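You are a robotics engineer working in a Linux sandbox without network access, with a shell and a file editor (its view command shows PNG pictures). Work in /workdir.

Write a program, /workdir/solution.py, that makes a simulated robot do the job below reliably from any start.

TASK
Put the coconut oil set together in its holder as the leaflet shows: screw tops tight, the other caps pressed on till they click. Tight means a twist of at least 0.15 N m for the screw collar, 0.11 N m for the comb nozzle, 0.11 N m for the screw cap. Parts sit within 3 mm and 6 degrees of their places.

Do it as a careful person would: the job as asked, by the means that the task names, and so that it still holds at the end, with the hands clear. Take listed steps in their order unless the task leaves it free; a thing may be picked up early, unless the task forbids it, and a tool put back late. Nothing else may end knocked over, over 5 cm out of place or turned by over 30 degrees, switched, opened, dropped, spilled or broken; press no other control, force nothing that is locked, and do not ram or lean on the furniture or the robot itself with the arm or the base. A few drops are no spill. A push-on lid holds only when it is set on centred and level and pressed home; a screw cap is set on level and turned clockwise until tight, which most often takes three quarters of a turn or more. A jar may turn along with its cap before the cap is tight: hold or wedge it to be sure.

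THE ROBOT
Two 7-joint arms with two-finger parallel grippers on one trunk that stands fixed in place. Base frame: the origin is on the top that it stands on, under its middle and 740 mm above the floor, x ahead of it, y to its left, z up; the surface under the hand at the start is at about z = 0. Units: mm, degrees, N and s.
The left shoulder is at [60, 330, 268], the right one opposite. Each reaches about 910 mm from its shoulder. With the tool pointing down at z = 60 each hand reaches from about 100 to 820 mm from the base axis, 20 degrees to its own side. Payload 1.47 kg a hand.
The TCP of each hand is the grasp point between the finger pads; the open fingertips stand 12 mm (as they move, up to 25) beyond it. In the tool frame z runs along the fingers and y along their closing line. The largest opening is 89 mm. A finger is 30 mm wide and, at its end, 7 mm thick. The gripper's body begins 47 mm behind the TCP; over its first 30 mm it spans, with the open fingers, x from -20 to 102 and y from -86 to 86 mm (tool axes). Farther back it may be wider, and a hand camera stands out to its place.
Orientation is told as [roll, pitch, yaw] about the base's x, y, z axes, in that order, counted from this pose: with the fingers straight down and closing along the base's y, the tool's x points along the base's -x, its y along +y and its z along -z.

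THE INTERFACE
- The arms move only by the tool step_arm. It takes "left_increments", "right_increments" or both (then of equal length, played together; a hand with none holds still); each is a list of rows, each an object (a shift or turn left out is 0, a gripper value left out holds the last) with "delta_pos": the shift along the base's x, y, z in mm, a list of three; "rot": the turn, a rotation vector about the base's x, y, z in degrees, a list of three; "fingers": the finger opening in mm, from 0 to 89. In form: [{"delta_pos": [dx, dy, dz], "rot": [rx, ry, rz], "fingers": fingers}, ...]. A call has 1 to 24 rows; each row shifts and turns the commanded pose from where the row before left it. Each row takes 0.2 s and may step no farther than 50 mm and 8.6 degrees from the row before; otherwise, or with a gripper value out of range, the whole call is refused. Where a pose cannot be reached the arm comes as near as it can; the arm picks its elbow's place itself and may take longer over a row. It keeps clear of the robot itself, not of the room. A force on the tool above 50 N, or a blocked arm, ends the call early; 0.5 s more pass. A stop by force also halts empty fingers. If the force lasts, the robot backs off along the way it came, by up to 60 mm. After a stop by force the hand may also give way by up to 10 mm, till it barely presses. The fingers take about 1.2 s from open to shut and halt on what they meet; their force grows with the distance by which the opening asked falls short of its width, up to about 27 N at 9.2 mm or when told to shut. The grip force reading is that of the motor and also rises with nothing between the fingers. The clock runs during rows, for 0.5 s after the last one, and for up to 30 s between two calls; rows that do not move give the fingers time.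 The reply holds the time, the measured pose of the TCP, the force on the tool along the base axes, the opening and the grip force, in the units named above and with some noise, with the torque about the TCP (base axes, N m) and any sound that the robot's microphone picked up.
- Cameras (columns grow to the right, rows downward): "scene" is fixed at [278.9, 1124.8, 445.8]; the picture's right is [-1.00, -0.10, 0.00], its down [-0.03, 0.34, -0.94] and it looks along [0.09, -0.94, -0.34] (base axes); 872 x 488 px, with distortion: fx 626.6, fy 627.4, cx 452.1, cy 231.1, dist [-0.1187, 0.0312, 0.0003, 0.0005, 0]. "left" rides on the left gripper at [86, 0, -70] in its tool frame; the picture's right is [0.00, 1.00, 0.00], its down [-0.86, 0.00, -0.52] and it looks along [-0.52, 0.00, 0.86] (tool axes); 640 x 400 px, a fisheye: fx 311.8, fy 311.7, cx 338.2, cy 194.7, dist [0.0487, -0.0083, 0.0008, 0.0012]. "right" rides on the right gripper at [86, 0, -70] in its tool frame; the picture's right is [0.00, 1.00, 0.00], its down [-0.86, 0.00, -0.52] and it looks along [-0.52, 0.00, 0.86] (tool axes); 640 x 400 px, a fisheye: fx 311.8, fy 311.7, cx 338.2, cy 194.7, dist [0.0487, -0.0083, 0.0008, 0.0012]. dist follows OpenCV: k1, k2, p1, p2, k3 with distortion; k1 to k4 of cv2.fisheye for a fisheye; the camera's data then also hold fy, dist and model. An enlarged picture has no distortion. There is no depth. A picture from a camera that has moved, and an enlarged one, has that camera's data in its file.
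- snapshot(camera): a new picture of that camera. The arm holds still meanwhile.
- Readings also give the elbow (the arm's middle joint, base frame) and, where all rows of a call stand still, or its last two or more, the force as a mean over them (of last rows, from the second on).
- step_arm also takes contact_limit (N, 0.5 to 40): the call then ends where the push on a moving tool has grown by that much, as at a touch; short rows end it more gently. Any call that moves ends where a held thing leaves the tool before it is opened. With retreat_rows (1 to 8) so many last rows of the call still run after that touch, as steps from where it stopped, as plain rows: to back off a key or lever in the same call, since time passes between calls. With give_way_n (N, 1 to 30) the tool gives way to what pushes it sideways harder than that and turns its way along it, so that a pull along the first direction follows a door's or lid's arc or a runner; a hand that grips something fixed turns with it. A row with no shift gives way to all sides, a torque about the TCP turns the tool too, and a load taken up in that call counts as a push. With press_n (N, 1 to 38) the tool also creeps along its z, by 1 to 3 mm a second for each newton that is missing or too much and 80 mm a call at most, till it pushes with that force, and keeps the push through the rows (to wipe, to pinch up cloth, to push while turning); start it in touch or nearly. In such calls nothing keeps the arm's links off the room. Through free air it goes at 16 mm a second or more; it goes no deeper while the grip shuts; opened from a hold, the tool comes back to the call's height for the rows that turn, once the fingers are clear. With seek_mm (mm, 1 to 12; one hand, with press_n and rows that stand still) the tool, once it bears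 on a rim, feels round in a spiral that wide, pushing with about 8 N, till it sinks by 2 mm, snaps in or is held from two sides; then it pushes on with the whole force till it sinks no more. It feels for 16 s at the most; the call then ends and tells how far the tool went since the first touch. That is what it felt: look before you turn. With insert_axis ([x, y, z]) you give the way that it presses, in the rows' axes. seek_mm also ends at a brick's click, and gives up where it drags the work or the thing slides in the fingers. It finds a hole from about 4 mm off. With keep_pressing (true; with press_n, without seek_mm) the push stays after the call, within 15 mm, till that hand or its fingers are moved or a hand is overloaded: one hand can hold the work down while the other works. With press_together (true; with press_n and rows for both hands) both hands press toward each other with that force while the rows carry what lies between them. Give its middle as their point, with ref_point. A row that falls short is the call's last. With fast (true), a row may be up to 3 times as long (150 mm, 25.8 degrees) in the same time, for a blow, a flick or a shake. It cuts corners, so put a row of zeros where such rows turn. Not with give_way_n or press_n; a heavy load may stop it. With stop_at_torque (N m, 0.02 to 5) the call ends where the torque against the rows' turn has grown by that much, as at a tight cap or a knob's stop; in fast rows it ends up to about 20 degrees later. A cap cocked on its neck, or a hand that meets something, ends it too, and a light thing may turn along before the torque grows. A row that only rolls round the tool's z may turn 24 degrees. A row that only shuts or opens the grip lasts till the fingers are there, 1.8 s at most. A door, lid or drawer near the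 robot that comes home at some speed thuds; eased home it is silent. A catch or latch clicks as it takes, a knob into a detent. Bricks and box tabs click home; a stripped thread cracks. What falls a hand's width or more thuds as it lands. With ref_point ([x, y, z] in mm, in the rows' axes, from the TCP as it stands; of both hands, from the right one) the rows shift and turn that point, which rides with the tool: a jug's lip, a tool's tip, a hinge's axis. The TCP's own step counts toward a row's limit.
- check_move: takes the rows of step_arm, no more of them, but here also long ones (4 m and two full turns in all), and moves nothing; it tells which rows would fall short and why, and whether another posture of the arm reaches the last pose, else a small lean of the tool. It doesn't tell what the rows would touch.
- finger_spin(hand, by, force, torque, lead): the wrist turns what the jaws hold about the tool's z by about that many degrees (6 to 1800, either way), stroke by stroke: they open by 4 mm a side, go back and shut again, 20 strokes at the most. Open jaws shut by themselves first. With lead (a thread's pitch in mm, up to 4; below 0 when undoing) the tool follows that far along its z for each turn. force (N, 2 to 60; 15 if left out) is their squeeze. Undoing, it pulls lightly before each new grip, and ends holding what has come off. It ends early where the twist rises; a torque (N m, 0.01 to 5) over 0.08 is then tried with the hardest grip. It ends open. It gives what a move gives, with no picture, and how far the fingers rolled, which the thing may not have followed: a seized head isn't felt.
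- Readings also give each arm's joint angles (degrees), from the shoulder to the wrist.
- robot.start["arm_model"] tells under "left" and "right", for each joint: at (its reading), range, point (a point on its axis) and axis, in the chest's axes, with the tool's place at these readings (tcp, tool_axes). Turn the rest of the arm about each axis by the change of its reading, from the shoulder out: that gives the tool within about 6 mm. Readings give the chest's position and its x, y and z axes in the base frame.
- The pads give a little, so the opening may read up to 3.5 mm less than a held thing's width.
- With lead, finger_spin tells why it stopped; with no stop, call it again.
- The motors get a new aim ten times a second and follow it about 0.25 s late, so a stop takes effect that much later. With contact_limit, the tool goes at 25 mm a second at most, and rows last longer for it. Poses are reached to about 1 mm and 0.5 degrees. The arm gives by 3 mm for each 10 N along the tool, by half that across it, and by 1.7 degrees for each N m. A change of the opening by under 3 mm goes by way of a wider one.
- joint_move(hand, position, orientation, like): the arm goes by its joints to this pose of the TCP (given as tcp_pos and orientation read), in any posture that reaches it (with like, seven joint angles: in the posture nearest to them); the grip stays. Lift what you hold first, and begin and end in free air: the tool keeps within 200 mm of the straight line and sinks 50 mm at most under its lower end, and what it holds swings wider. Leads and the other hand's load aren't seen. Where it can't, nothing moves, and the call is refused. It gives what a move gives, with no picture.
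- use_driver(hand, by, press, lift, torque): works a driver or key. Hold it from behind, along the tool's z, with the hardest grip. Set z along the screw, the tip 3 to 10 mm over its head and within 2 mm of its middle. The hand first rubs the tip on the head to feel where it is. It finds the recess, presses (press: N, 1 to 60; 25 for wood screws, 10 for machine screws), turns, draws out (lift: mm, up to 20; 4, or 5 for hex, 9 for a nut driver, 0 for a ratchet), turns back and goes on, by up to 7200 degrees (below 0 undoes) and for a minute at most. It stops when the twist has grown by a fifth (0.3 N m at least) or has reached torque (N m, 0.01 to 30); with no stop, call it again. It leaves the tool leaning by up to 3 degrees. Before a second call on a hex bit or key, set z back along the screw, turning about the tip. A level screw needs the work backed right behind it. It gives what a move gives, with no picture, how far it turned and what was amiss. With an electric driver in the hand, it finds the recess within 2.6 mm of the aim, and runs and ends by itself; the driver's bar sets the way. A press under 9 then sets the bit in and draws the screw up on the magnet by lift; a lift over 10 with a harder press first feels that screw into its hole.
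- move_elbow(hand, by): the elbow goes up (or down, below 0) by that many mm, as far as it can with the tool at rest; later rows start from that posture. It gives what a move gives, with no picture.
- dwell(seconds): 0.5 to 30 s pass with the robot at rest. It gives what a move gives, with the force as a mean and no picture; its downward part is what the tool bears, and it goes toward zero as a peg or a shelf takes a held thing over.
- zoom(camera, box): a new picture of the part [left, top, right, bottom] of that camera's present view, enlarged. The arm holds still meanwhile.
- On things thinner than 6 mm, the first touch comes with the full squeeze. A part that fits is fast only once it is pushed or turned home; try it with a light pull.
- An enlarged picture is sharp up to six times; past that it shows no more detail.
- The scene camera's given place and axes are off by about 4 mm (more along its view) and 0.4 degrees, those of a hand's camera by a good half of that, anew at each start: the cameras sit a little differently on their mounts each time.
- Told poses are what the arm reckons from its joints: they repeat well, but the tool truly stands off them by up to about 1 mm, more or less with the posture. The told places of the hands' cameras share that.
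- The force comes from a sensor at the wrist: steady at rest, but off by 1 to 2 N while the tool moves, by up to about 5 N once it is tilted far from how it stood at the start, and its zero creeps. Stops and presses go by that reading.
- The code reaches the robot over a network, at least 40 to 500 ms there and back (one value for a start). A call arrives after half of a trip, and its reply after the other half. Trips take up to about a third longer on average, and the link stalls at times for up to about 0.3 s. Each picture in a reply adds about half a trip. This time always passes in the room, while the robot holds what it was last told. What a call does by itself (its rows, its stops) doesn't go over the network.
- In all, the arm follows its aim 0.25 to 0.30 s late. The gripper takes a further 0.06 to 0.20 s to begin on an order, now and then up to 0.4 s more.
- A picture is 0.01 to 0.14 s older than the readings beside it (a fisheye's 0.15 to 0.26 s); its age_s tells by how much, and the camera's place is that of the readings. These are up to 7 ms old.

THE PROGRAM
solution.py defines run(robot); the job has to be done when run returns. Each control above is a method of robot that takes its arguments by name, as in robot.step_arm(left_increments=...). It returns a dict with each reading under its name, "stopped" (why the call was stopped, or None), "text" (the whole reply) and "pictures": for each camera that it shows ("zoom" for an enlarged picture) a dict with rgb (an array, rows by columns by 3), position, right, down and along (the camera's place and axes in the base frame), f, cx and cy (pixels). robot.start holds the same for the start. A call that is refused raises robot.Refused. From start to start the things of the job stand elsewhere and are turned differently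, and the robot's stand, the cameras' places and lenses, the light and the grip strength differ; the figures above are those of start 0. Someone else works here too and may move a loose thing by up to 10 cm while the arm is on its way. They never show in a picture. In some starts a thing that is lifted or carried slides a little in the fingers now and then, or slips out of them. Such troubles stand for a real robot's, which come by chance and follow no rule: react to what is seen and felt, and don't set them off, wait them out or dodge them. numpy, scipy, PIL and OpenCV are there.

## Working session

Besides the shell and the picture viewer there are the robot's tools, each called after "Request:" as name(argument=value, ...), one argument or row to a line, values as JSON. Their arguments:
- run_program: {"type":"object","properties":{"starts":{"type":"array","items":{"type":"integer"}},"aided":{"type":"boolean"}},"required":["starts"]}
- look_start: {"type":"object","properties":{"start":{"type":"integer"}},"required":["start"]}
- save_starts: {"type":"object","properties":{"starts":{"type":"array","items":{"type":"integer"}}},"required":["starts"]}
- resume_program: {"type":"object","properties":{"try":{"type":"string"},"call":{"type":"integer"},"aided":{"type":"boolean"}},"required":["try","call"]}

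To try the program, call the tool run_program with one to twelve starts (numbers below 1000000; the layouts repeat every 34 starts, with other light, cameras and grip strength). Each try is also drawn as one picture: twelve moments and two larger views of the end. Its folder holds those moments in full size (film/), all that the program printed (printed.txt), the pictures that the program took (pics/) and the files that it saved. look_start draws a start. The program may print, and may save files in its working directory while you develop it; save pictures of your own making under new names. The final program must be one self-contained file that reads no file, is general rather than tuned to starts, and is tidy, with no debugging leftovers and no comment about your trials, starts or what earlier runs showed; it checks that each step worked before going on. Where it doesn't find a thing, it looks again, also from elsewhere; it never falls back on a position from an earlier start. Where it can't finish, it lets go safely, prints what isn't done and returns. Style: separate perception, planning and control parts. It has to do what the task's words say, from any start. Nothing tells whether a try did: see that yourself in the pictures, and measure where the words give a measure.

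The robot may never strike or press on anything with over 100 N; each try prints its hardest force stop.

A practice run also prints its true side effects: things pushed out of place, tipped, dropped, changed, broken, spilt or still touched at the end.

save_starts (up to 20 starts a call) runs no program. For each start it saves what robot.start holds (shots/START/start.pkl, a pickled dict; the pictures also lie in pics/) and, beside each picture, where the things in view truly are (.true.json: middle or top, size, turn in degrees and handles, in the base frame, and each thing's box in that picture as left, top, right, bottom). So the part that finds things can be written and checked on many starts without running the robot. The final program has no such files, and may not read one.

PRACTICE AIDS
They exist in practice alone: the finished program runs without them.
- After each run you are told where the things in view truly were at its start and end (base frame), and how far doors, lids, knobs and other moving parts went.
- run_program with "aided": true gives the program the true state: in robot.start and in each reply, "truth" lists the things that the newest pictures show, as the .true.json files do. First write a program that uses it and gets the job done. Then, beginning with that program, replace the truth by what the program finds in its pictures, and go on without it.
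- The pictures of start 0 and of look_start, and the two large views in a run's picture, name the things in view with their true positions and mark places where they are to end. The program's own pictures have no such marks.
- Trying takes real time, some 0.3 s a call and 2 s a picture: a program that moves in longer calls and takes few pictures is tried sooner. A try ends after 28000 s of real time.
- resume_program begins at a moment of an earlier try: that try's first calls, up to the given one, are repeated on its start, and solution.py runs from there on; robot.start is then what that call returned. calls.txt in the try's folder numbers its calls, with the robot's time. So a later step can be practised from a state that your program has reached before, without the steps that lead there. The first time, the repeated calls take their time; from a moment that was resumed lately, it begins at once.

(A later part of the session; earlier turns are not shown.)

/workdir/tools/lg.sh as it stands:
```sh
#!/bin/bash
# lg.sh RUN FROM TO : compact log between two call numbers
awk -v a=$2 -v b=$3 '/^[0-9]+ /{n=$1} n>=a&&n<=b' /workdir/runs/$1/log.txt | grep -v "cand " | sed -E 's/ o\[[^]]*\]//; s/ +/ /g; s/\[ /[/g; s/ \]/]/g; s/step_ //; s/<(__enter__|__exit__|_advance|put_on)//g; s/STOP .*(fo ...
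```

View /workdir/view/b.png

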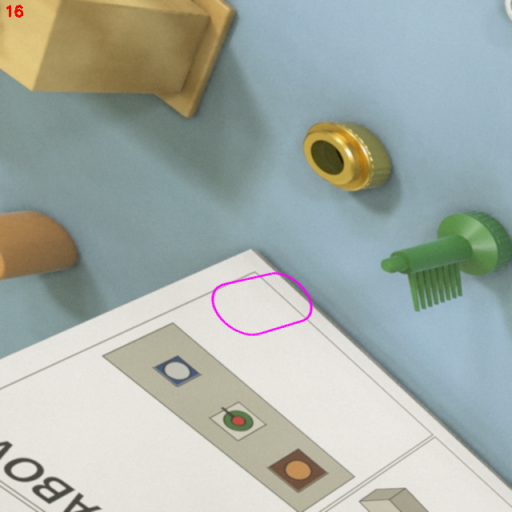

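```bash
cd /workdir && grep "fit leaflet" runs/02[4-9]*/log.txt runs/03[0-6]*/log.txt | sed -E 's/\[ +/[/g; s/ +/ /g; s/runs\///; s/\/log.txt: fit leaflet [^ ]*//; s/ d\[.*true/ true/' | awk '{printf "%s | ", $0; if (NR%2==0) print ""}' | cut -c1-150 | tail -32; echo; grep -h "bears .*True" runs/02[4-9]*/log.txt runs/03*/log.txt | sed -E 's/\[ +/[/g; s/ +/ /g' | awk '{split($6,a,"/"); x=$14; sub(/true\[/,"",x); d=sqrt(x*x+$15*$15); if (a[2]<130) print $2,$6,"col",$8,"tilt",$10,"err",int(d)}' | sort | awk '{printf "%s | ", $0; if (NR%3==0) print ""}'
```

```text
024_start0 sup 0.61/558 d[2.3 -7.3 0. ] r[0. 0. -0.8] | 024_start1 sup 0.52/529 d[11.5 7. 0. ] r[0. 0. 0.4] | 
024_start2 sup 0.65/579 d[4.4 1.6 0. ] r[0. 0. -0.5] | 024_start3 sup 0.48/546 d[4.1 -1.2 0. ] r[0. 0. -2.] | 
024_start5 sup 0.63/518 d[3.1 -2.4 0. ] r[0. 0. -1.3] | 024_start6 sup 0.50/511 d[4.8 -3.5 0. ] r[0. 0. 0.7] | 
027_start11 sup 0.48/550 d[4.1 -5.1 0. ] r[0. 0. -1.5] | 027_start13 sup 0.51/595 d[-2.5 -8.3 0. ] r[0. 0. 2.4] | 
027_start15 sup 0.50/559 d[-3.3 -10.3 -0. ] r[0. 0. 0.6] | 027_start18 sup 0.48/545 d[3.1 -0.7 0. ] r[0. 0. -0.7] | 
027_start22 sup 0.51/519 d[4. -0.8 0. ] r[0. 0. 0.6] | 027_start25 sup 0.44/481 d[6.1 7.4 0. ] r[0. 0. 0.4] | 
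027_start27 sup 0.52/534 d[3.1 0. 0. ] r[0. 0. 1.] | 027_start9 sup 0.49/517 d[16. 3.7 0. ] r[0. 0. 2.2] | 
029_start11 sup 0.48/550 d[4.1 -5.1 0. ] r[0. 0. -1.5] | 029_start16 sup 0.45/538 d[2.2 -1.3 0. ] r[0. 0. -0.2] | 
029_start17 sup 0.63/541 d[-2.4 -5.2 0. ] r[0. 0. -2.1] | 029_start19 sup 0.39/560 d[4.5 -2. 0. ] r[0. 0. -0.] | 
029_start20 sup 0.50/590 d[7.4 -8.5 0. ] r[0. 0. 1.5] | 029_start21 sup 0.45/569 d[0.6 0.9 0. ] r[0. 0. -1.4] | 
029_start25 sup 0.44/481 d[6.1 7.4 0. ] r[0. 0. 0.4] | 029_start27 sup 0.52/534 d[3.1 0. 0. ] r[0. 0. 1.] | 
030_start23 sup 0.51/527 d[4.3 -1.8 0. ] r[0. 0. 0.8] | 030_start24 sup 0.48/553 d[4.1 -4.5 -0. ] r[0. 0. -0.3] | 
030_start26 sup 0.59/577 d[2.2 2. 0. ] r[0. 0. 2.3] | 030_start28 sup 0.48/527 d[2.6 5.4 0. ] r[0. 0. -1.1] | 
030_start29 sup 0.43/491 d[2.6 4.4 0. ] r[0. 0. 2.7] | 030_start30 sup 0.65/535 d[3.6 -3.1 0. ] r[0. 0. 2.5] | 
030_start31 sup 0.43/521 d[0.1 0.6 0. ] r[0. 0. -0.7] | 030_start32 sup 0.34/538 d[5.1 -12.5 0. ] r[0. 0. -3.4] | 
033_start23 sup 0.51/505 d[4.4 -1.8 0. ] r[0. 0. 0.7] | 033_start24 sup 0.48/519 d[4. -4.4 0. ] r[0. 0. -0.4] | 
033_start26 sup 0.58/512 d[1.7 1.8 0. ] r[0. 0. 1.9] | 033_start28 sup 0.48/498 d[2.6 5.4 0. ] r[0. 0. -1.1] | 
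033_start29 sup 0.43/479 d[2.6 4.4 -0. ] r[0. 0. 2.7] | 033_start30 sup 0.64/508 d[1.8 -5. 0. ] r[0. 0. 3.] | 
033_start31 sup 0.42/497 d[0.1 0.8 0. ] r[0. 0. -0.7] | 033_start32 sup 0.33/513 d[15.7 -13.7 0. ] r[0. 0. 0.7] | 
034_start13 sup 0.49/538 d[-2.5 -8.4 0. ] r[0. 0. 2.4] | 034_start2 sup 0.65/517 d[4.4 1.6 0. ] r[0. 0. -0.5] | 
034_start23 sup 0.51/505 d[4.4 -1.8 0. ] r[0. 0. 0.7] | 034_start24 sup 0.48/519 d[4. -4.4 0. ] r[0. 0. -0.4] | 
034_start27 sup 0.50/503 d[2.5 -0.5 0. ] r[0. 0. 1.] | 034_start30 sup 0.64/508 d[1.8 -5. 0. ] r[0. 0. 3.] | 
034_start33 sup 0.51/505 d[4. 4.5 0. ] r[0. 0. -3.2] | 034_start9 sup 0.49/500 d[16.1 3.9 0. ] r[0. 0. 2.2] | 
036_start35 sup 0.47/519 d[18.7 11.9 0. ] r[0. 0. 0.9] | 036_start40 sup 0.70/485 d[1.5 1.3 0. ] r[0. 0. 0.3] | 
036_start41 sup 0.42/480 d[-1.7 4.2 0. ] r[0. 0. -0.9] | 036_start43 sup 0.42/503 d[6.7 -8. 0. ] r[0. 0. 2.1] | 
036_start44 sup 0.50/488 d[1.8 -0.8 0. ] r[0. 0. -0.6] | 036_start45 sup 0.61/510 d[2.8 -4.2 0. ] r[0. 0. 0.1] | 
036_start46 sup 0.46/498 d[1.4 2.8 0. ] r[0. 0. 1.5] | 036_start47 sup 0.50/536 d[-9.9 -13. 0. ] r[0. 0. 1.5] | 

brown 0.49/121 col 0.46 tilt 90 err 0 | cap 0.54/129 col 1.00 tilt 90 err 318 | cap 0.61/78 col 1.00 tilt 0 err 0 | 
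cap 0.79/98 col 0.88 tilt 90 err 271 | pump 0.54/120 col 0.78 tilt 0 err 0 | pump 0.56/120 col 1.00 tilt 0 err 0 | 
pump 0.56/125 col 1.00 tilt 0 err 0 | pump 0.56/127 col 1.00 tilt 0 err 0 | pump 0.57/125 col 1.00 tilt 0 err 0 | 
pump 0.57/125 col 1.00 tilt 0 err 0 | pump 0.58/121 col 0.99 tilt 0 err 0 | pump 0.58/123 col 1.00 tilt 0 err 0 | 
pump 0.58/124 col 1.00 tilt 0 err 0 | pump 0.58/127 col 1.00 tilt 0 err 0 | pump 0.59/119 col 1.00 tilt 0 err 0 | 
pump 0.59/120 col 1.00 tilt 0 err 0 | pump 0.59/123 col 1.00 tilt 0 err 0 | pump 0.59/123 col 1.00 tilt 0 err 0 | 
pump 0.59/127 col 1.00 tilt 0 err 0 | pump 0.60/120 col 0.93 tilt 0 err 0 | pump 0.60/120 col 0.98 tilt 0 err 0 | 
pump 0.60/125 col 1.00 tilt 0 err 0 | pump 0.61/117 col 0.91 tilt 0 err 0 | pump 0.61/119 col 1.00 tilt 0 err 0 | 
pump 0.61/121 col 1.00 tilt 0 err 0 | pump 0.61/121 col 1.00 tilt 0 err 0 | pump 0.61/129 col 0.97 tilt 0 err 0 | 
pump 0.61/129 col 0.99 tilt 0 err 0 | pump 0.62/118 col 0.99 tilt 0 err 0 | pump 0.62/119 col 0.94 tilt 0 err 0 | 
pump 0.62/120 col 1.00 tilt 0 err 0 | pump 0.62/122 col 0.95 tilt 0 err 0 | pump 0.62/123 col 0.95 tilt 0 err 0 | 
pump 0.63/119 col 0.99 tilt 0 err 0 | pump 0.63/124 col 1.00 tilt 0 err 0 | pump 0.63/128 col 1.00 tilt 0 err 0 | 
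pump 0.64/121 col 0.98 tilt 0 err 0 | pump 0.66/106 col 1.00 tilt 57 err 45 | pump 0.66/119 col 0.99 tilt 0 err 0 | 
pump 0.66/121 col 1.00 tilt 0 err 0 | pump 0.69/119 col 0.96 tilt 0 err 0 | pump 0.70/114 col 0.99 tilt 0 err 0 | 
pump 0.70/128 col 0.93 tilt 0 err 0 | pump 0.76/122 col 0.89 tilt 0 err 0 | 
```

```bash
cd /workdir && rm -f view/a.png; S=0.6 C=2 python3 tools/rv.py 036_start44 16:leaflet 14:leaflet; grep -i leaflet runs/036_start44/*.txt | head -5 | cut -c1-300; ls runs/036_start44
```

```text
runs/036_start44/log.txt:   cand leaflet 0.51[543.  77.] 0.44[492. 134.] 0.44[556. -62.] 0.43[397. -89.]
runs/036_start44/log.txt:   fit leaflet find_leaflet<look_round sup 0.50/488 d[ 1.8 -0.8  0. ] r[ 0.   0.  -0.6]
calls.txt
data.pkl
film
film.png
log.txt
pics
printed.txt
solution.py
```

View /workdir/view/a.png

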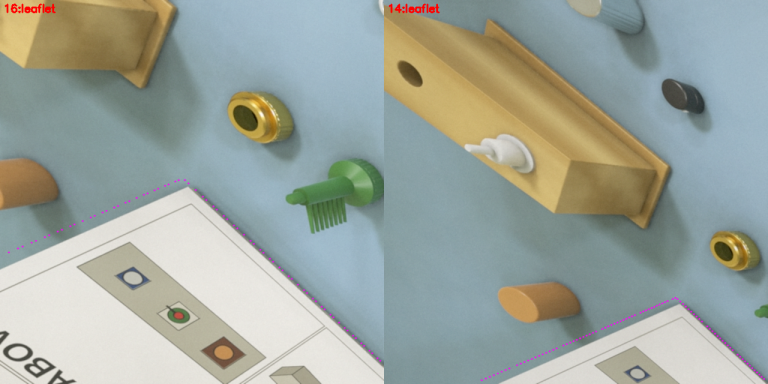

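```bash
cd /workdir && W=150 tools/lg.sh 036_start45 203 262 | grep -v "fit .*_standing\|_fallen\|line<_peck_in"
```

```text
203 406s l line<_grip<take p[355.1 55.8 32.5] F[0.1 0.5 0.3] Mz 0.00 w 37.1
204 408s l fingers<_grip<take p[355.1 55.8 32.5] F[0.1 0.4 0.2] Mz 0.00 w 22.3
205 410s l _hovering<take p[355.1 56.4 154.8] F[0.1 0.1 -0.2] Mz 0.00 w 22.3
206 414s joint l _hop<joints<_reach p[405.8 297.2 161.9] F[0.2 0.3 0.] Mz 0.00 w 22.3 dq 0
207 416s l line<_hovering p[405.7 297.4 139.8] F[0. 0. -0.1] Mz 0.00 w 22.3 miss[0.2 0.3 39.]
208 0s zoom l look<_take_aim<fit pic61
 fit cap in_hand<_take_aim<fit sup 0.61/185 d[-0.1 -0. 0.] r[0. 0. 0.] true[0.4 -0. 0.3]
 fit cap in_hand<_take_aim<fit sup 0.68/186 d[-0.8 0. -0.6] r[0. 0. 0.] true[-0.4 0. -0.3]
 fit blue with roller track<_take_aim<fit sup 0.75/159 d[1. -0.6 0.] r[0. 0. -0.2]
209 418s l line<_insert<_bring_home p[405. 298.6 128.4] F[0. 0.2 0.] Mz 0.01 w 22.3 miss[-0.2 0.3 27.6]
210 421s l _lower<_peck_in<_insert p[406. 298.6 112.5] F[-0.1 0.4 0.7] Mz 0.00 w 22.3 miss[0.8 0.3 11.7] STOP force on the tool changed
212 424s l _lower<_peck_in<_insert p[404.7 297.3 112.8] F[-0.2 0.1 0.1] Mz 0.00 w 22.3 miss[-0.5 -1. 12.] STOP force on the tool changed
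214 427s l _lower<_peck_in<_insert p[406.5 298.5 112.5] F[0. 0.1 0.8] Mz 0.00 w 22.3 miss[1.3 0.2 11.7] STOP force on the tool changed
216 431s l _lower<_peck_in<_insert p[403.5 298.5 112.7] F[0.2 -0.1 0.9] Mz 0.01 w 22.3 miss[-1.5 0.5 11.9] STOP force on the tool changed
218 434s l _lower<_peck_in<_insert p[405.7 297.2 112.6] F[-0.4 0.3 1.2] Mz 0.00 w 22.3 miss[0.5 -1. 11.8] STOP force on the tool changed
220 437s l _lower<_peck_in<_insert p[405.3 299.2 112.6] F[-0.2 0.1 0.6] Mz 0.00 w 22.3 miss[0.1 1. 11.8] STOP force on the tool changed
222 441s l _lower<_peck_in<_insert p[404.3 297.5 112.6] F[-0.2 0.5 0.2] Mz 0.00 w 22.3 miss[-0.9 -0.7 11.8] STOP force on the tool changed
224 444s l _lower<_peck_in<_insert p[406.5 298.7 112.6] F[-0.3 0. 0.8] Mz 0.00 w 22.3 miss[1.3 0.5 11.8] STOP force on the tool changed
226 447s l _lower<_peck_in<_insert p[404.3 298.8 112.5] F[0.2 0.2 0.5] Mz 0.00 w 22.3 miss[-0.7 0.8 11.7] STOP force on the tool changed
228 450s l _lower<_peck_in<_insert p[405.6 296.9 112.8] F[-0.6 0.2 0.8] Mz 0.00 w 22.3 miss[0.4 -1.3 12.] STOP force on the tool changed
230 454s l _lower<_peck_in<_insert p[405.3 299. 112.3] F[-0.4 0.2 0.4] Mz 0.00 w 22.3 miss[0.1 0.8 11.5] STOP force on the tool changed
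232 457s l _lower<_peck_in<_insert p[404.2 298. 112.4] F[-0.1 0.2 0.2] Mz 0.00 w 22.3 miss[-1. -0.2 11.6] STOP force on the tool changed
234 461s l _lower<_peck_in<_insert p[406.3 297.4 112.7] F[-0.1 0.3 0.5] Mz 0.00 w 22.3 miss[1.3 -0.6 11.9] STOP force on the tool changed
236 464s l _lower<_peck_in<_insert p[404.5 300. 112.8] F[0.4 -0.5 0.9] Mz 0.00 w 22.3 miss[-0.7 1.8 12.] STOP force on the tool changed
238 467s l _lower<_peck_in<_insert p[405.2 296.6 112.6] F[0. 0.5 0.2] Mz 0.00 w 22.3 miss[0. -1.6 11.8] STOP force on the tool changed
240 470s l _lower<_peck_in<_insert p[406.3 298.8 112.9] F[-0.3 0.1 0.7] Mz 0.00 w 22.3 miss[1.1 0.6 12.1] STOP force on the tool changed
242 473s l _hovering<fit p[405.7 298.9 161.] F[0.3 0.2 -0.2] Mz 0.00 w 22.3
PRINT screw cap: it came down on a rim
243 477s joint l _hop<joints<_reach p[456.4 498. 154.4] F[-0.2 0.2 0.3] Mz -0.01 w 22.3 dq 4
244 481s l line<_hovering p[456.6 497.2 67.3] F[0.1 0.4 0.1] Mz 0.00 w 22.3
245 485s l _lower<set_down<_unload p[457.2 497.4 32.6] F[0.2 0.3 0.6] Mz 0.00 w 22.3 STOP force on the tool changed
246 486s l bear<_release<set_down p[457.2 497.3 32.6] F[0.2 0.3 0.3] Mz 0.00 w 22.3
247 488s l fingers<_release<set_down p[457.1 497.3 32.5] F[0.1 0.3 0.2] Mz 0.00 w 34.9
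248 490s l _hovering<set_down p[456.9 496.9 154.7] F[0.2 0. 0.] Mz -0.01 w 34.9
249 492s l fingers<take p[456.8 496.9 154.7] F[0. 0.4 0.1] Mz -0.01 w 36.7
250 494s joint l _hop<joints<_reach p[457.6 497.8 155.6] F[0.3 -0.1 0.1] Mz -0.01 w 36.7 dq 1
251 498s l line<_hovering p[457.5 497.1 73.3] F[0. 0.3 0.1] Mz 0.00 w 36.7
252 0s zoom l look<_look_at<_aim_at pic62
 fit cap track<_aim_at<_grip sup 0.68/300 d[0.1 0.3 0.] r[0. 0. 0.] true[0.1 -0.6 0.]
253 502s l line<_grip<take p[457.5 497.5 33.2] F[0. 0. 0.] Mz 0.00 w 36.7
254 503s l fingers<_grip<take p[457.4 497.4 33.3] F[-0.2 0.2 0.1] Mz 0.00 w 22.7
255 505s l _hovering<take p[457.4 497.8 155.3] F[0.1 0.1 -0.1] Mz -0.01 w 22.7
256 509s joint l _hop<joints<_reach p[405.5 297.8 162.4] F[0. 0.7 -0.2] Mz 0.00 w 22.7 dq 2
257 511s l line<_hovering p[405.6 298. 140.3] F[-0.1 0.1 -0.2] Mz -0.01 w 22.7 miss[0.3 -0.2 38.7]
258 0s zoom l look<_take_aim<fit pic63
 fit cap in_hand<_take_aim<fit sup 0.59/198 d[-0.3 -0. 0.] r[0. 0. 0.] true[-0.1 0.3 0.]
 fit cap in_hand<_take_aim<fit sup 0.73/200 d[-1.2 -0. -0.7] r[0. 0. 0.] true[-0.9 0.3 -0.7]
 fit blue with roller track<_take_aim<fit sup 0.74/157 d[-0.2 -0.1 0.] r[0. 0. 0.2]
259 514s l line<_insert<_bring_home p[404.5 298.5 130.2] F[-0.1 0.3 0.1] Mz 0.00 w 22.7 miss[-0.2 -0.4 27.9]
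260 517s l _lower<_peck_in<_insert p[404.8 298.8 107.5] F[0. 0.3 0.6] Mz 0.00 w 22.7 miss[0.1 -0.1 5.2] STOP force on the tool changed
261 518s l bear<_screw<_bring_home p[405.2 298.8 107.4] F[-1.5 0.1 4.5] Mz 0.00 w 22.7 miss[0.7 -0.3 5.1]
262 522s l roll<_screw<_bring_home p[404.5 298. 105.2] F[-1.2 -0.6 4.5] Mz 0.02 w 22.7 miss[0.2 0.6 2.9]
```

```bash
cd /workdir && for r in runs/029* runs/033* runs/034* runs/036*; do [ -f $r/log.txt ] && awk -v r=$(basename $r) '/fit .* in_hand/{n=$2; if(c>1) printf "%s:%s:%d ", r, last, c; c=0; last=n} /_lower<_peck_in/{c++} END{if(c>1) printf "%s:%s:%d ", r,last,c}' $r/log.txt; done | tr ' ' '\n' | awk -F: '{l[$2]=l[$2]" "$3"("substr($1,3,1)substr($1,10)")"} END{for(k in l) print k,l[k]}'; grep -c "fit .* track<_take_aim" runs/029*/log.txt runs/033*/log.txt runs/034*/log.txt runs/036*/log.txt | awk -F: '{s+=$2} END{print s}'
```

```text
cap  2(917) 5(423) 2(424) 5(641) 16(645)
tip  16(323) 16(323) 16(323) 16(323) 16(323) 16(323) 16(323) 16(323) 16(323) 16(323) 16(330) 16(330) 16(330) 16(330) 16(330) 16(330) 16(330) 16(330)
pump  16(331)
roller  3(917)
hood  2(911) 8(917) 3(917) 3(919) 8(925) 4(331) 3(423) 16(427) 16(427) 2(430) 2(641) 2(643) 2(644) 5(645) 2(646) 2(647)
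nozzle  2(324) 8(42) 2(647)
collar  2(925) 5(927) 7(323) 5(324) 2(326) 2(329) 5(427) 2(640) 2(643) 2(645) 2(647)
360
```

```bash
cd /workdir && for r in runs/029* runs/033* runs/034* runs/036*; do [ -f $r/log.txt ] && sed -E 's/\[ +/[/g; s/ +/ /g' $r/log.txt | awk -v r=$(basename $r) '/fit .* in_hand/{ if ($2!=last && s!="") {print r, s; s=""}; last=$2} last=="hood" && /_lower<_peck_in/{m=$0; sub(/.*miss\[/,"",m); sub(/\].*/,"",m); split(m,a," "); s=s" "a[3]} last=="hood" && /HEARD/{m=$0; sub(/.*miss\[/,"",m); sub(/\].*/,"",m); split(m,a," "); s=s" click@"a[3]} END{if(s!="") print r,s}'; done | cut -c1-200
```

```text
029_start11  5.3 0.7 click@-0.4
029_start16  0.9 click@-0.4
029_start17  5.6 5.4 5.4 5.5 5.4 5.4 5.4 5.4 5.5 5.6 1. click@-0.3
029_start19  5.2 4.8 1.8 click@step_
029_start20  0.8 click@-0.3
029_start21  1.1 click@-0.1
029_start25  5.4 5.6 5.5 5.6 5.4 5.5 5.6 5.4 1.1 click@-0.3
033_start23  0.6 click@-0.5
033_start24  1.1 click@-0.2
033_start26  0.9 click@-0.4
033_start28  1. click@-0.
033_start29  0.9 click@-0.2
033_start30  1.1 click@0.3
033_start31  5.5 5.6 5.6 1.2 click@-0.
033_start32  0.8 click@-0.4
034_start2  0.6 click@-0.6
034_start23  5.2 5.1 0.9 click@-0.2
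034_start24  1.3 click@0.
034_start27  4.9 5.1 5.3 5.4 5.2 5.4 5.3 5.4 5.2 5.4 5.3 5.2 5.5 5.1 5.2 5.4 5.4 5.4 5.3 5.3 5.5 5.3 5.4 5.5 5.6 5.7 5.5 5.5 5.4 5.6 5.3 5.5 0.9 click@-0.2
034_start30  4.9 0.8 click@-0.5
034_start33  1. click@-0.3
036_start35  0.9 click@-0.4
036_start40  0.7 click@-0.3
036_start41  5.2 0.6 click@-0.4
036_start43  4.8 0.3 click@-0.9
036_start44  5.6 1. click@-0.5
036_start45  4.7 5. 4.8 4.8 0.3 click@-0.6
036_start46  4.6 0.1 click@-1.3
036_start47  5.4 0.9 click@-0.2
```

```bash
cd /workdir && for r in runs/029* runs/033* runs/034* runs/036*; do [ -f $r/log.txt ] && sed -E 's/\[ +/[/g; s/ +/ /g; s/ r\[[^]]*\]//' $r/log.txt | awk -v r=$(basename $r) '/fit hood in_hand/{k++; if(k%2==1) a=$0; else b=$0} /fit collar track<_take_aim/{sub(/.*sup /,"",a); sub(/.*sup /,"",b); c=$0; sub(/.*sup /,"",c); print substr(r,3,1) substr(r,10), a,"|",b,"|",c}'; done | sed 's/true//g' | cut -c1-170
```

```text
911 0.81/215 d[-0.3 0.1 0. ] [-0.6 0.4 0.3] | 0.82/215 d[-0.4 0.1 -0.1] [-0.8 0.4 0.2] | 0.60/197 d[0.2 0.3 0. ] [-0.2 0.4 -0.5]
916 0.88/223 d[-0.1 0. 0. ] [0.1 -0.7 -0.2] | 0.89/223 d[-0. 0. 0.1] [0.2 -0.7 -0.1] | 0.75/192 d[-0.7 0.1 0. ] [0. -0.9 -0.5]
917 0.72/212 d[-0.1 -0.2 0. ] [-0.4 0.4 0.2] | 0.80/213 d[-0.5 -0.1 -0.4] [-0.8 0.4 -0.2] | 0.61/196 d[0.4 0.1 0. ] [-0.4 -0. -0.5]
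917 0.74/213 d[-0. 0. 0.] [-0.4 0.3 0.7] | 0.81/213 d[-0.4 0.1 -0.4] [-0.8 0.4 0.3] | 0.60/195 d[-0.2 -0.3 0. ] [-0.7 -0.3 -0.5]
919 0.75/214 d[-1.2 0.1 0. ] [-1. -0.4 -1.1] | 0.87/212 d[-0.7 0. 0.5] [-0.5 -0.4 -0.6] | 0.72/195 d[1. 1.6 0. ] [0.3 -0.3 -0.5]
920 0.78/213 d[-0.2 -0.1 0. ] [0.5 -0. -0.4] | 0.81/213 d[-0.5 -0.1 -0.3] [0.3 -0. -0.7] | 0.56/193 d[-0.6 -0.7 0. ] [0.3 -0. -0.5]
921 0.75/218 d[-0.6 -0. 0. ] [-1.4 0.1 -0.9] | 0.87/216 d[-0. -0.1 0.5] [-0.9 0.1 -0.4] | 0.68/194 d[0.1 -0. 0. ] [0.1 -0.3 -0.5]
925 0.87/225 d[-0.3 0. 0. ] [-0.3 0.1 0.7] | 0.91/225 d[-0.6 0. -0.3] [-0.5 0.1 0.4] | 0.74/190 d[-0.1 -0.2 0. ] [0.2 0.5 -0.5]
925 0.86/225 d[0. 0. 0.] [-0.4 -0.3 0.4] | 0.90/225 d[-0.2 -0. -0.3] [-0.7 -0.3 0.1] | 0.73/192 d[0.4 -0.2 0. ] [-0.4 0.5 -0.5]
323 0.69/214 d[0.2 0. 0. ] [-0.2 0.5 -0.2] | 0.73/214 d[-0. 0.1 -0.4] [-0.5 0.5 -0.6] | 0.69/191 d[-0.4 0.5 0. ] [0. 0.9 -0.5]
324 0.86/211 d[-0.4 -0. 0. ] [0.1 -0.5 0.1] | 0.87/214 d[-0.6 -0. -0.2] [-0.1 -0.5 -0.1] | 0.80/213 d[0.4 -1.3 0. ] [-0.1 -0.6 -0.5]
326 0.82/247 d[-0. -0. 0.] [-0.5 0.3 -0. ] | 0.82/247 d[-0. -0. -0.] [-0.5 0.3 -0. ] | 0.73/194 d[-1.2 -0.8 0. ] [0.1 -0.4 -0.5]
328 0.86/213 d[0.2 0. 0. ] [0.3 0.3 0.4] | 0.88/214 d[0. 0. -0.2] [0.1 0.3 0.2] | 0.66/193 d[-0.8 0.5 0. ] [-0.7 0.5 -0.5]
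329 0.86/208 d[-0.4 -0. 0. ] [0.3 0.2 -0.1] | 0.91/210 d[-0.7 -0. -0.3] [0. 0.2 -0.4] | 0.65/191 d[0.8 -0.7 0. ] [0.6 -0.4 -0.5]
330 0.72/236 d[0.1 -0. 0. ] [-0.5 0.2 0.3] | 0.86/230 d[0.4 -0. 0.6] [-0.2 0.2 0.9] | 0.75/192 d[-0.4 0.2 0. ] [-0.5 0.3 -0.5]
331 0.86/218 d[-0.3 0. 0. ] [0.7 -0.2 -0.3] | 0.87/219 d[-0.4 -0. -0.2] [0.5 -0.2 -0.5] | 0.66/197 d[0.5 -0. 0. ] [0.2 0.2 -0.5]
332 0.79/203 d[-0.2 0. 0. ] [0. -0.6 0.1] | 0.83/202 d[0.1 -0. 0.3] [0.3 -0.7 0.4] | 0.66/197 d[1.1 0.3 0. ] [0.9 0.1 -0.5]
42 0.83/212 d[-0.3 0.1 0. ] [0.1 0.6 -0.4] | 0.83/212 d[-0.3 0.1 0. ] [0.1 0.6 -0.4] | 0.67/193 d[-0.8 -0.2 0. ] [-0.1 -0.1 -0.5]
423 0.89/238 d[-0.2 -0.1 0. ] [-0.9 0.4 0.1] | 0.90/238 d[-0. -0.1 0.1] [-0.7 0.4 0.2] | 0.75/194 d[0.2 -1.1 0. ] [-0.3 0. -0.5]
424 0.85/211 d[0.3 -0. 0. ] [-0. -0.7 0.9] | 0.88/212 d[0. -0. -0.2] [-0.3 -0.8 0.7] | 0.76/192 d[0. -1.2 0. ] [-0.6 0.1 -0.5]
427 0.80/226 d[-0.3 -0. 0. ] [0. -0.1 0.1] | 0.80/226 d[-0.3 -0. 0. ] [0. -0.1 0.1] | 0.73/195 d[-0.2 -0.4 0. ] [0.2 0. -0.5]
427 0.78/225 d[-0.3 -0. 0. ] [0. -0.8 0.3] | 0.80/224 d[-0.5 -0. -0.2] [-0.2 -0.8 0.1] | 0.69/196 d[0.6 -0.5 0. ] [-0.1 -0.1 -0.5]
427 0.75/214 d[0.4 -0. 0. ] [-0.6 -0.2 0.1] | 0.76/215 d[0.2 -0. -0.2] [-0.7 -0.2 -0.1] | 0.62/194 d[-0.2 0.1 0. ] [-0.3 -0. -0.5]
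430 0.78/204 d[-0.2 -0.1 0. ] [-0.2 -0.3 -0.1] | 0.86/203 d[0.1 -0. 0.5] [0.1 -0.2 0.4] | 0.71/196 d[-0.2 0.2 0. ] [0.4 0.1 -0.5]
433 0.87/212 d[-0.2 -0.1 0. ] [0.3 -0. 0.3] | 0.88/214 d[-0.3 -0. -0.1] [0.1 0. 0.2] | 0.72/191 d[-0.3 -0. 0. ] [0.4 -0.2 -0.5]
635 0.79/211 d[-0.5 -0. 0. ] [-0.7 0.4 0.2] | 0.86/213 d[-0.8 -0. -0.4] [-1. 0.5 -0.2] | 0.72/194 d[-0.4 0.2 0. ] [-0.1 0.4 -0.5]
640 0.88/224 d[-0.2 -0. 0. ] [-0.3 0.5 -0.4] | 0.88/224 d[-0.1 -0. 0.1] [-0.1 0.5 -0.3] | 0.78/196 d[-0.8 0.1 0. ] [-0.2 0.6 -0.5]
641 0.68/210 d[-0.3 0.1 0. ] [-0.2 0. 0.3] | 0.69/210 d[-0.2 0.1 0.1] [-0.1 0. 0.4] | 0.57/194 d[1.4 -0.4 0. ] [0.2 0.6 -0.5]
643 0.59/258 d[-0.1 0.1 0. ] [0.6 -0.6 0.2] | 0.78/229 d[-0.8 0. -0.7] [-0.1 -0.7 -0.5] | 0.62/196 d[0.6 -1. 0. ] [0.2 -0.7 -0.5]
644 0.76/217 d[-0.5 -0.1 0. ] [-0.7 -0.4 0. ] | 0.77/216 d[-0.4 -0.1 0.1] [-0.5 -0.4 0.1] | 0.66/196 d[0.4 -0.6 0. ] [-0.3 -1. -0.5]
645 0.76/209 d[-0.2 -0. 0. ] [0.5 -0.7 -0.7] | 0.91/211 d[-0.8 0. -0.6] [-0.1 -0.6 -1.3] | 0.74/196 d[0.5 -0.2 0. ] [0.3 0.3 -0.5]
646 0.54/254 d[-0. 0.2 0. ] [0.3 0.6 0.4] | 0.82/222 d[-1.3 0.1 -1. ] [-1. 0.5 -0.6] | 0.69/195 d[0.3 -0.6 0. ] [-0. -0.1 -0.5]
647 0.81/214 d[-0.5 0.1 0. ] [0.2 0.6 -0.1] | 0.83/216 d[-0.7 0.1 -0.4] [-0. 0.6 -0.5] | 0.74/195 d[-1. -0.7 0. ] [0.3 0.6 -0.5]
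```

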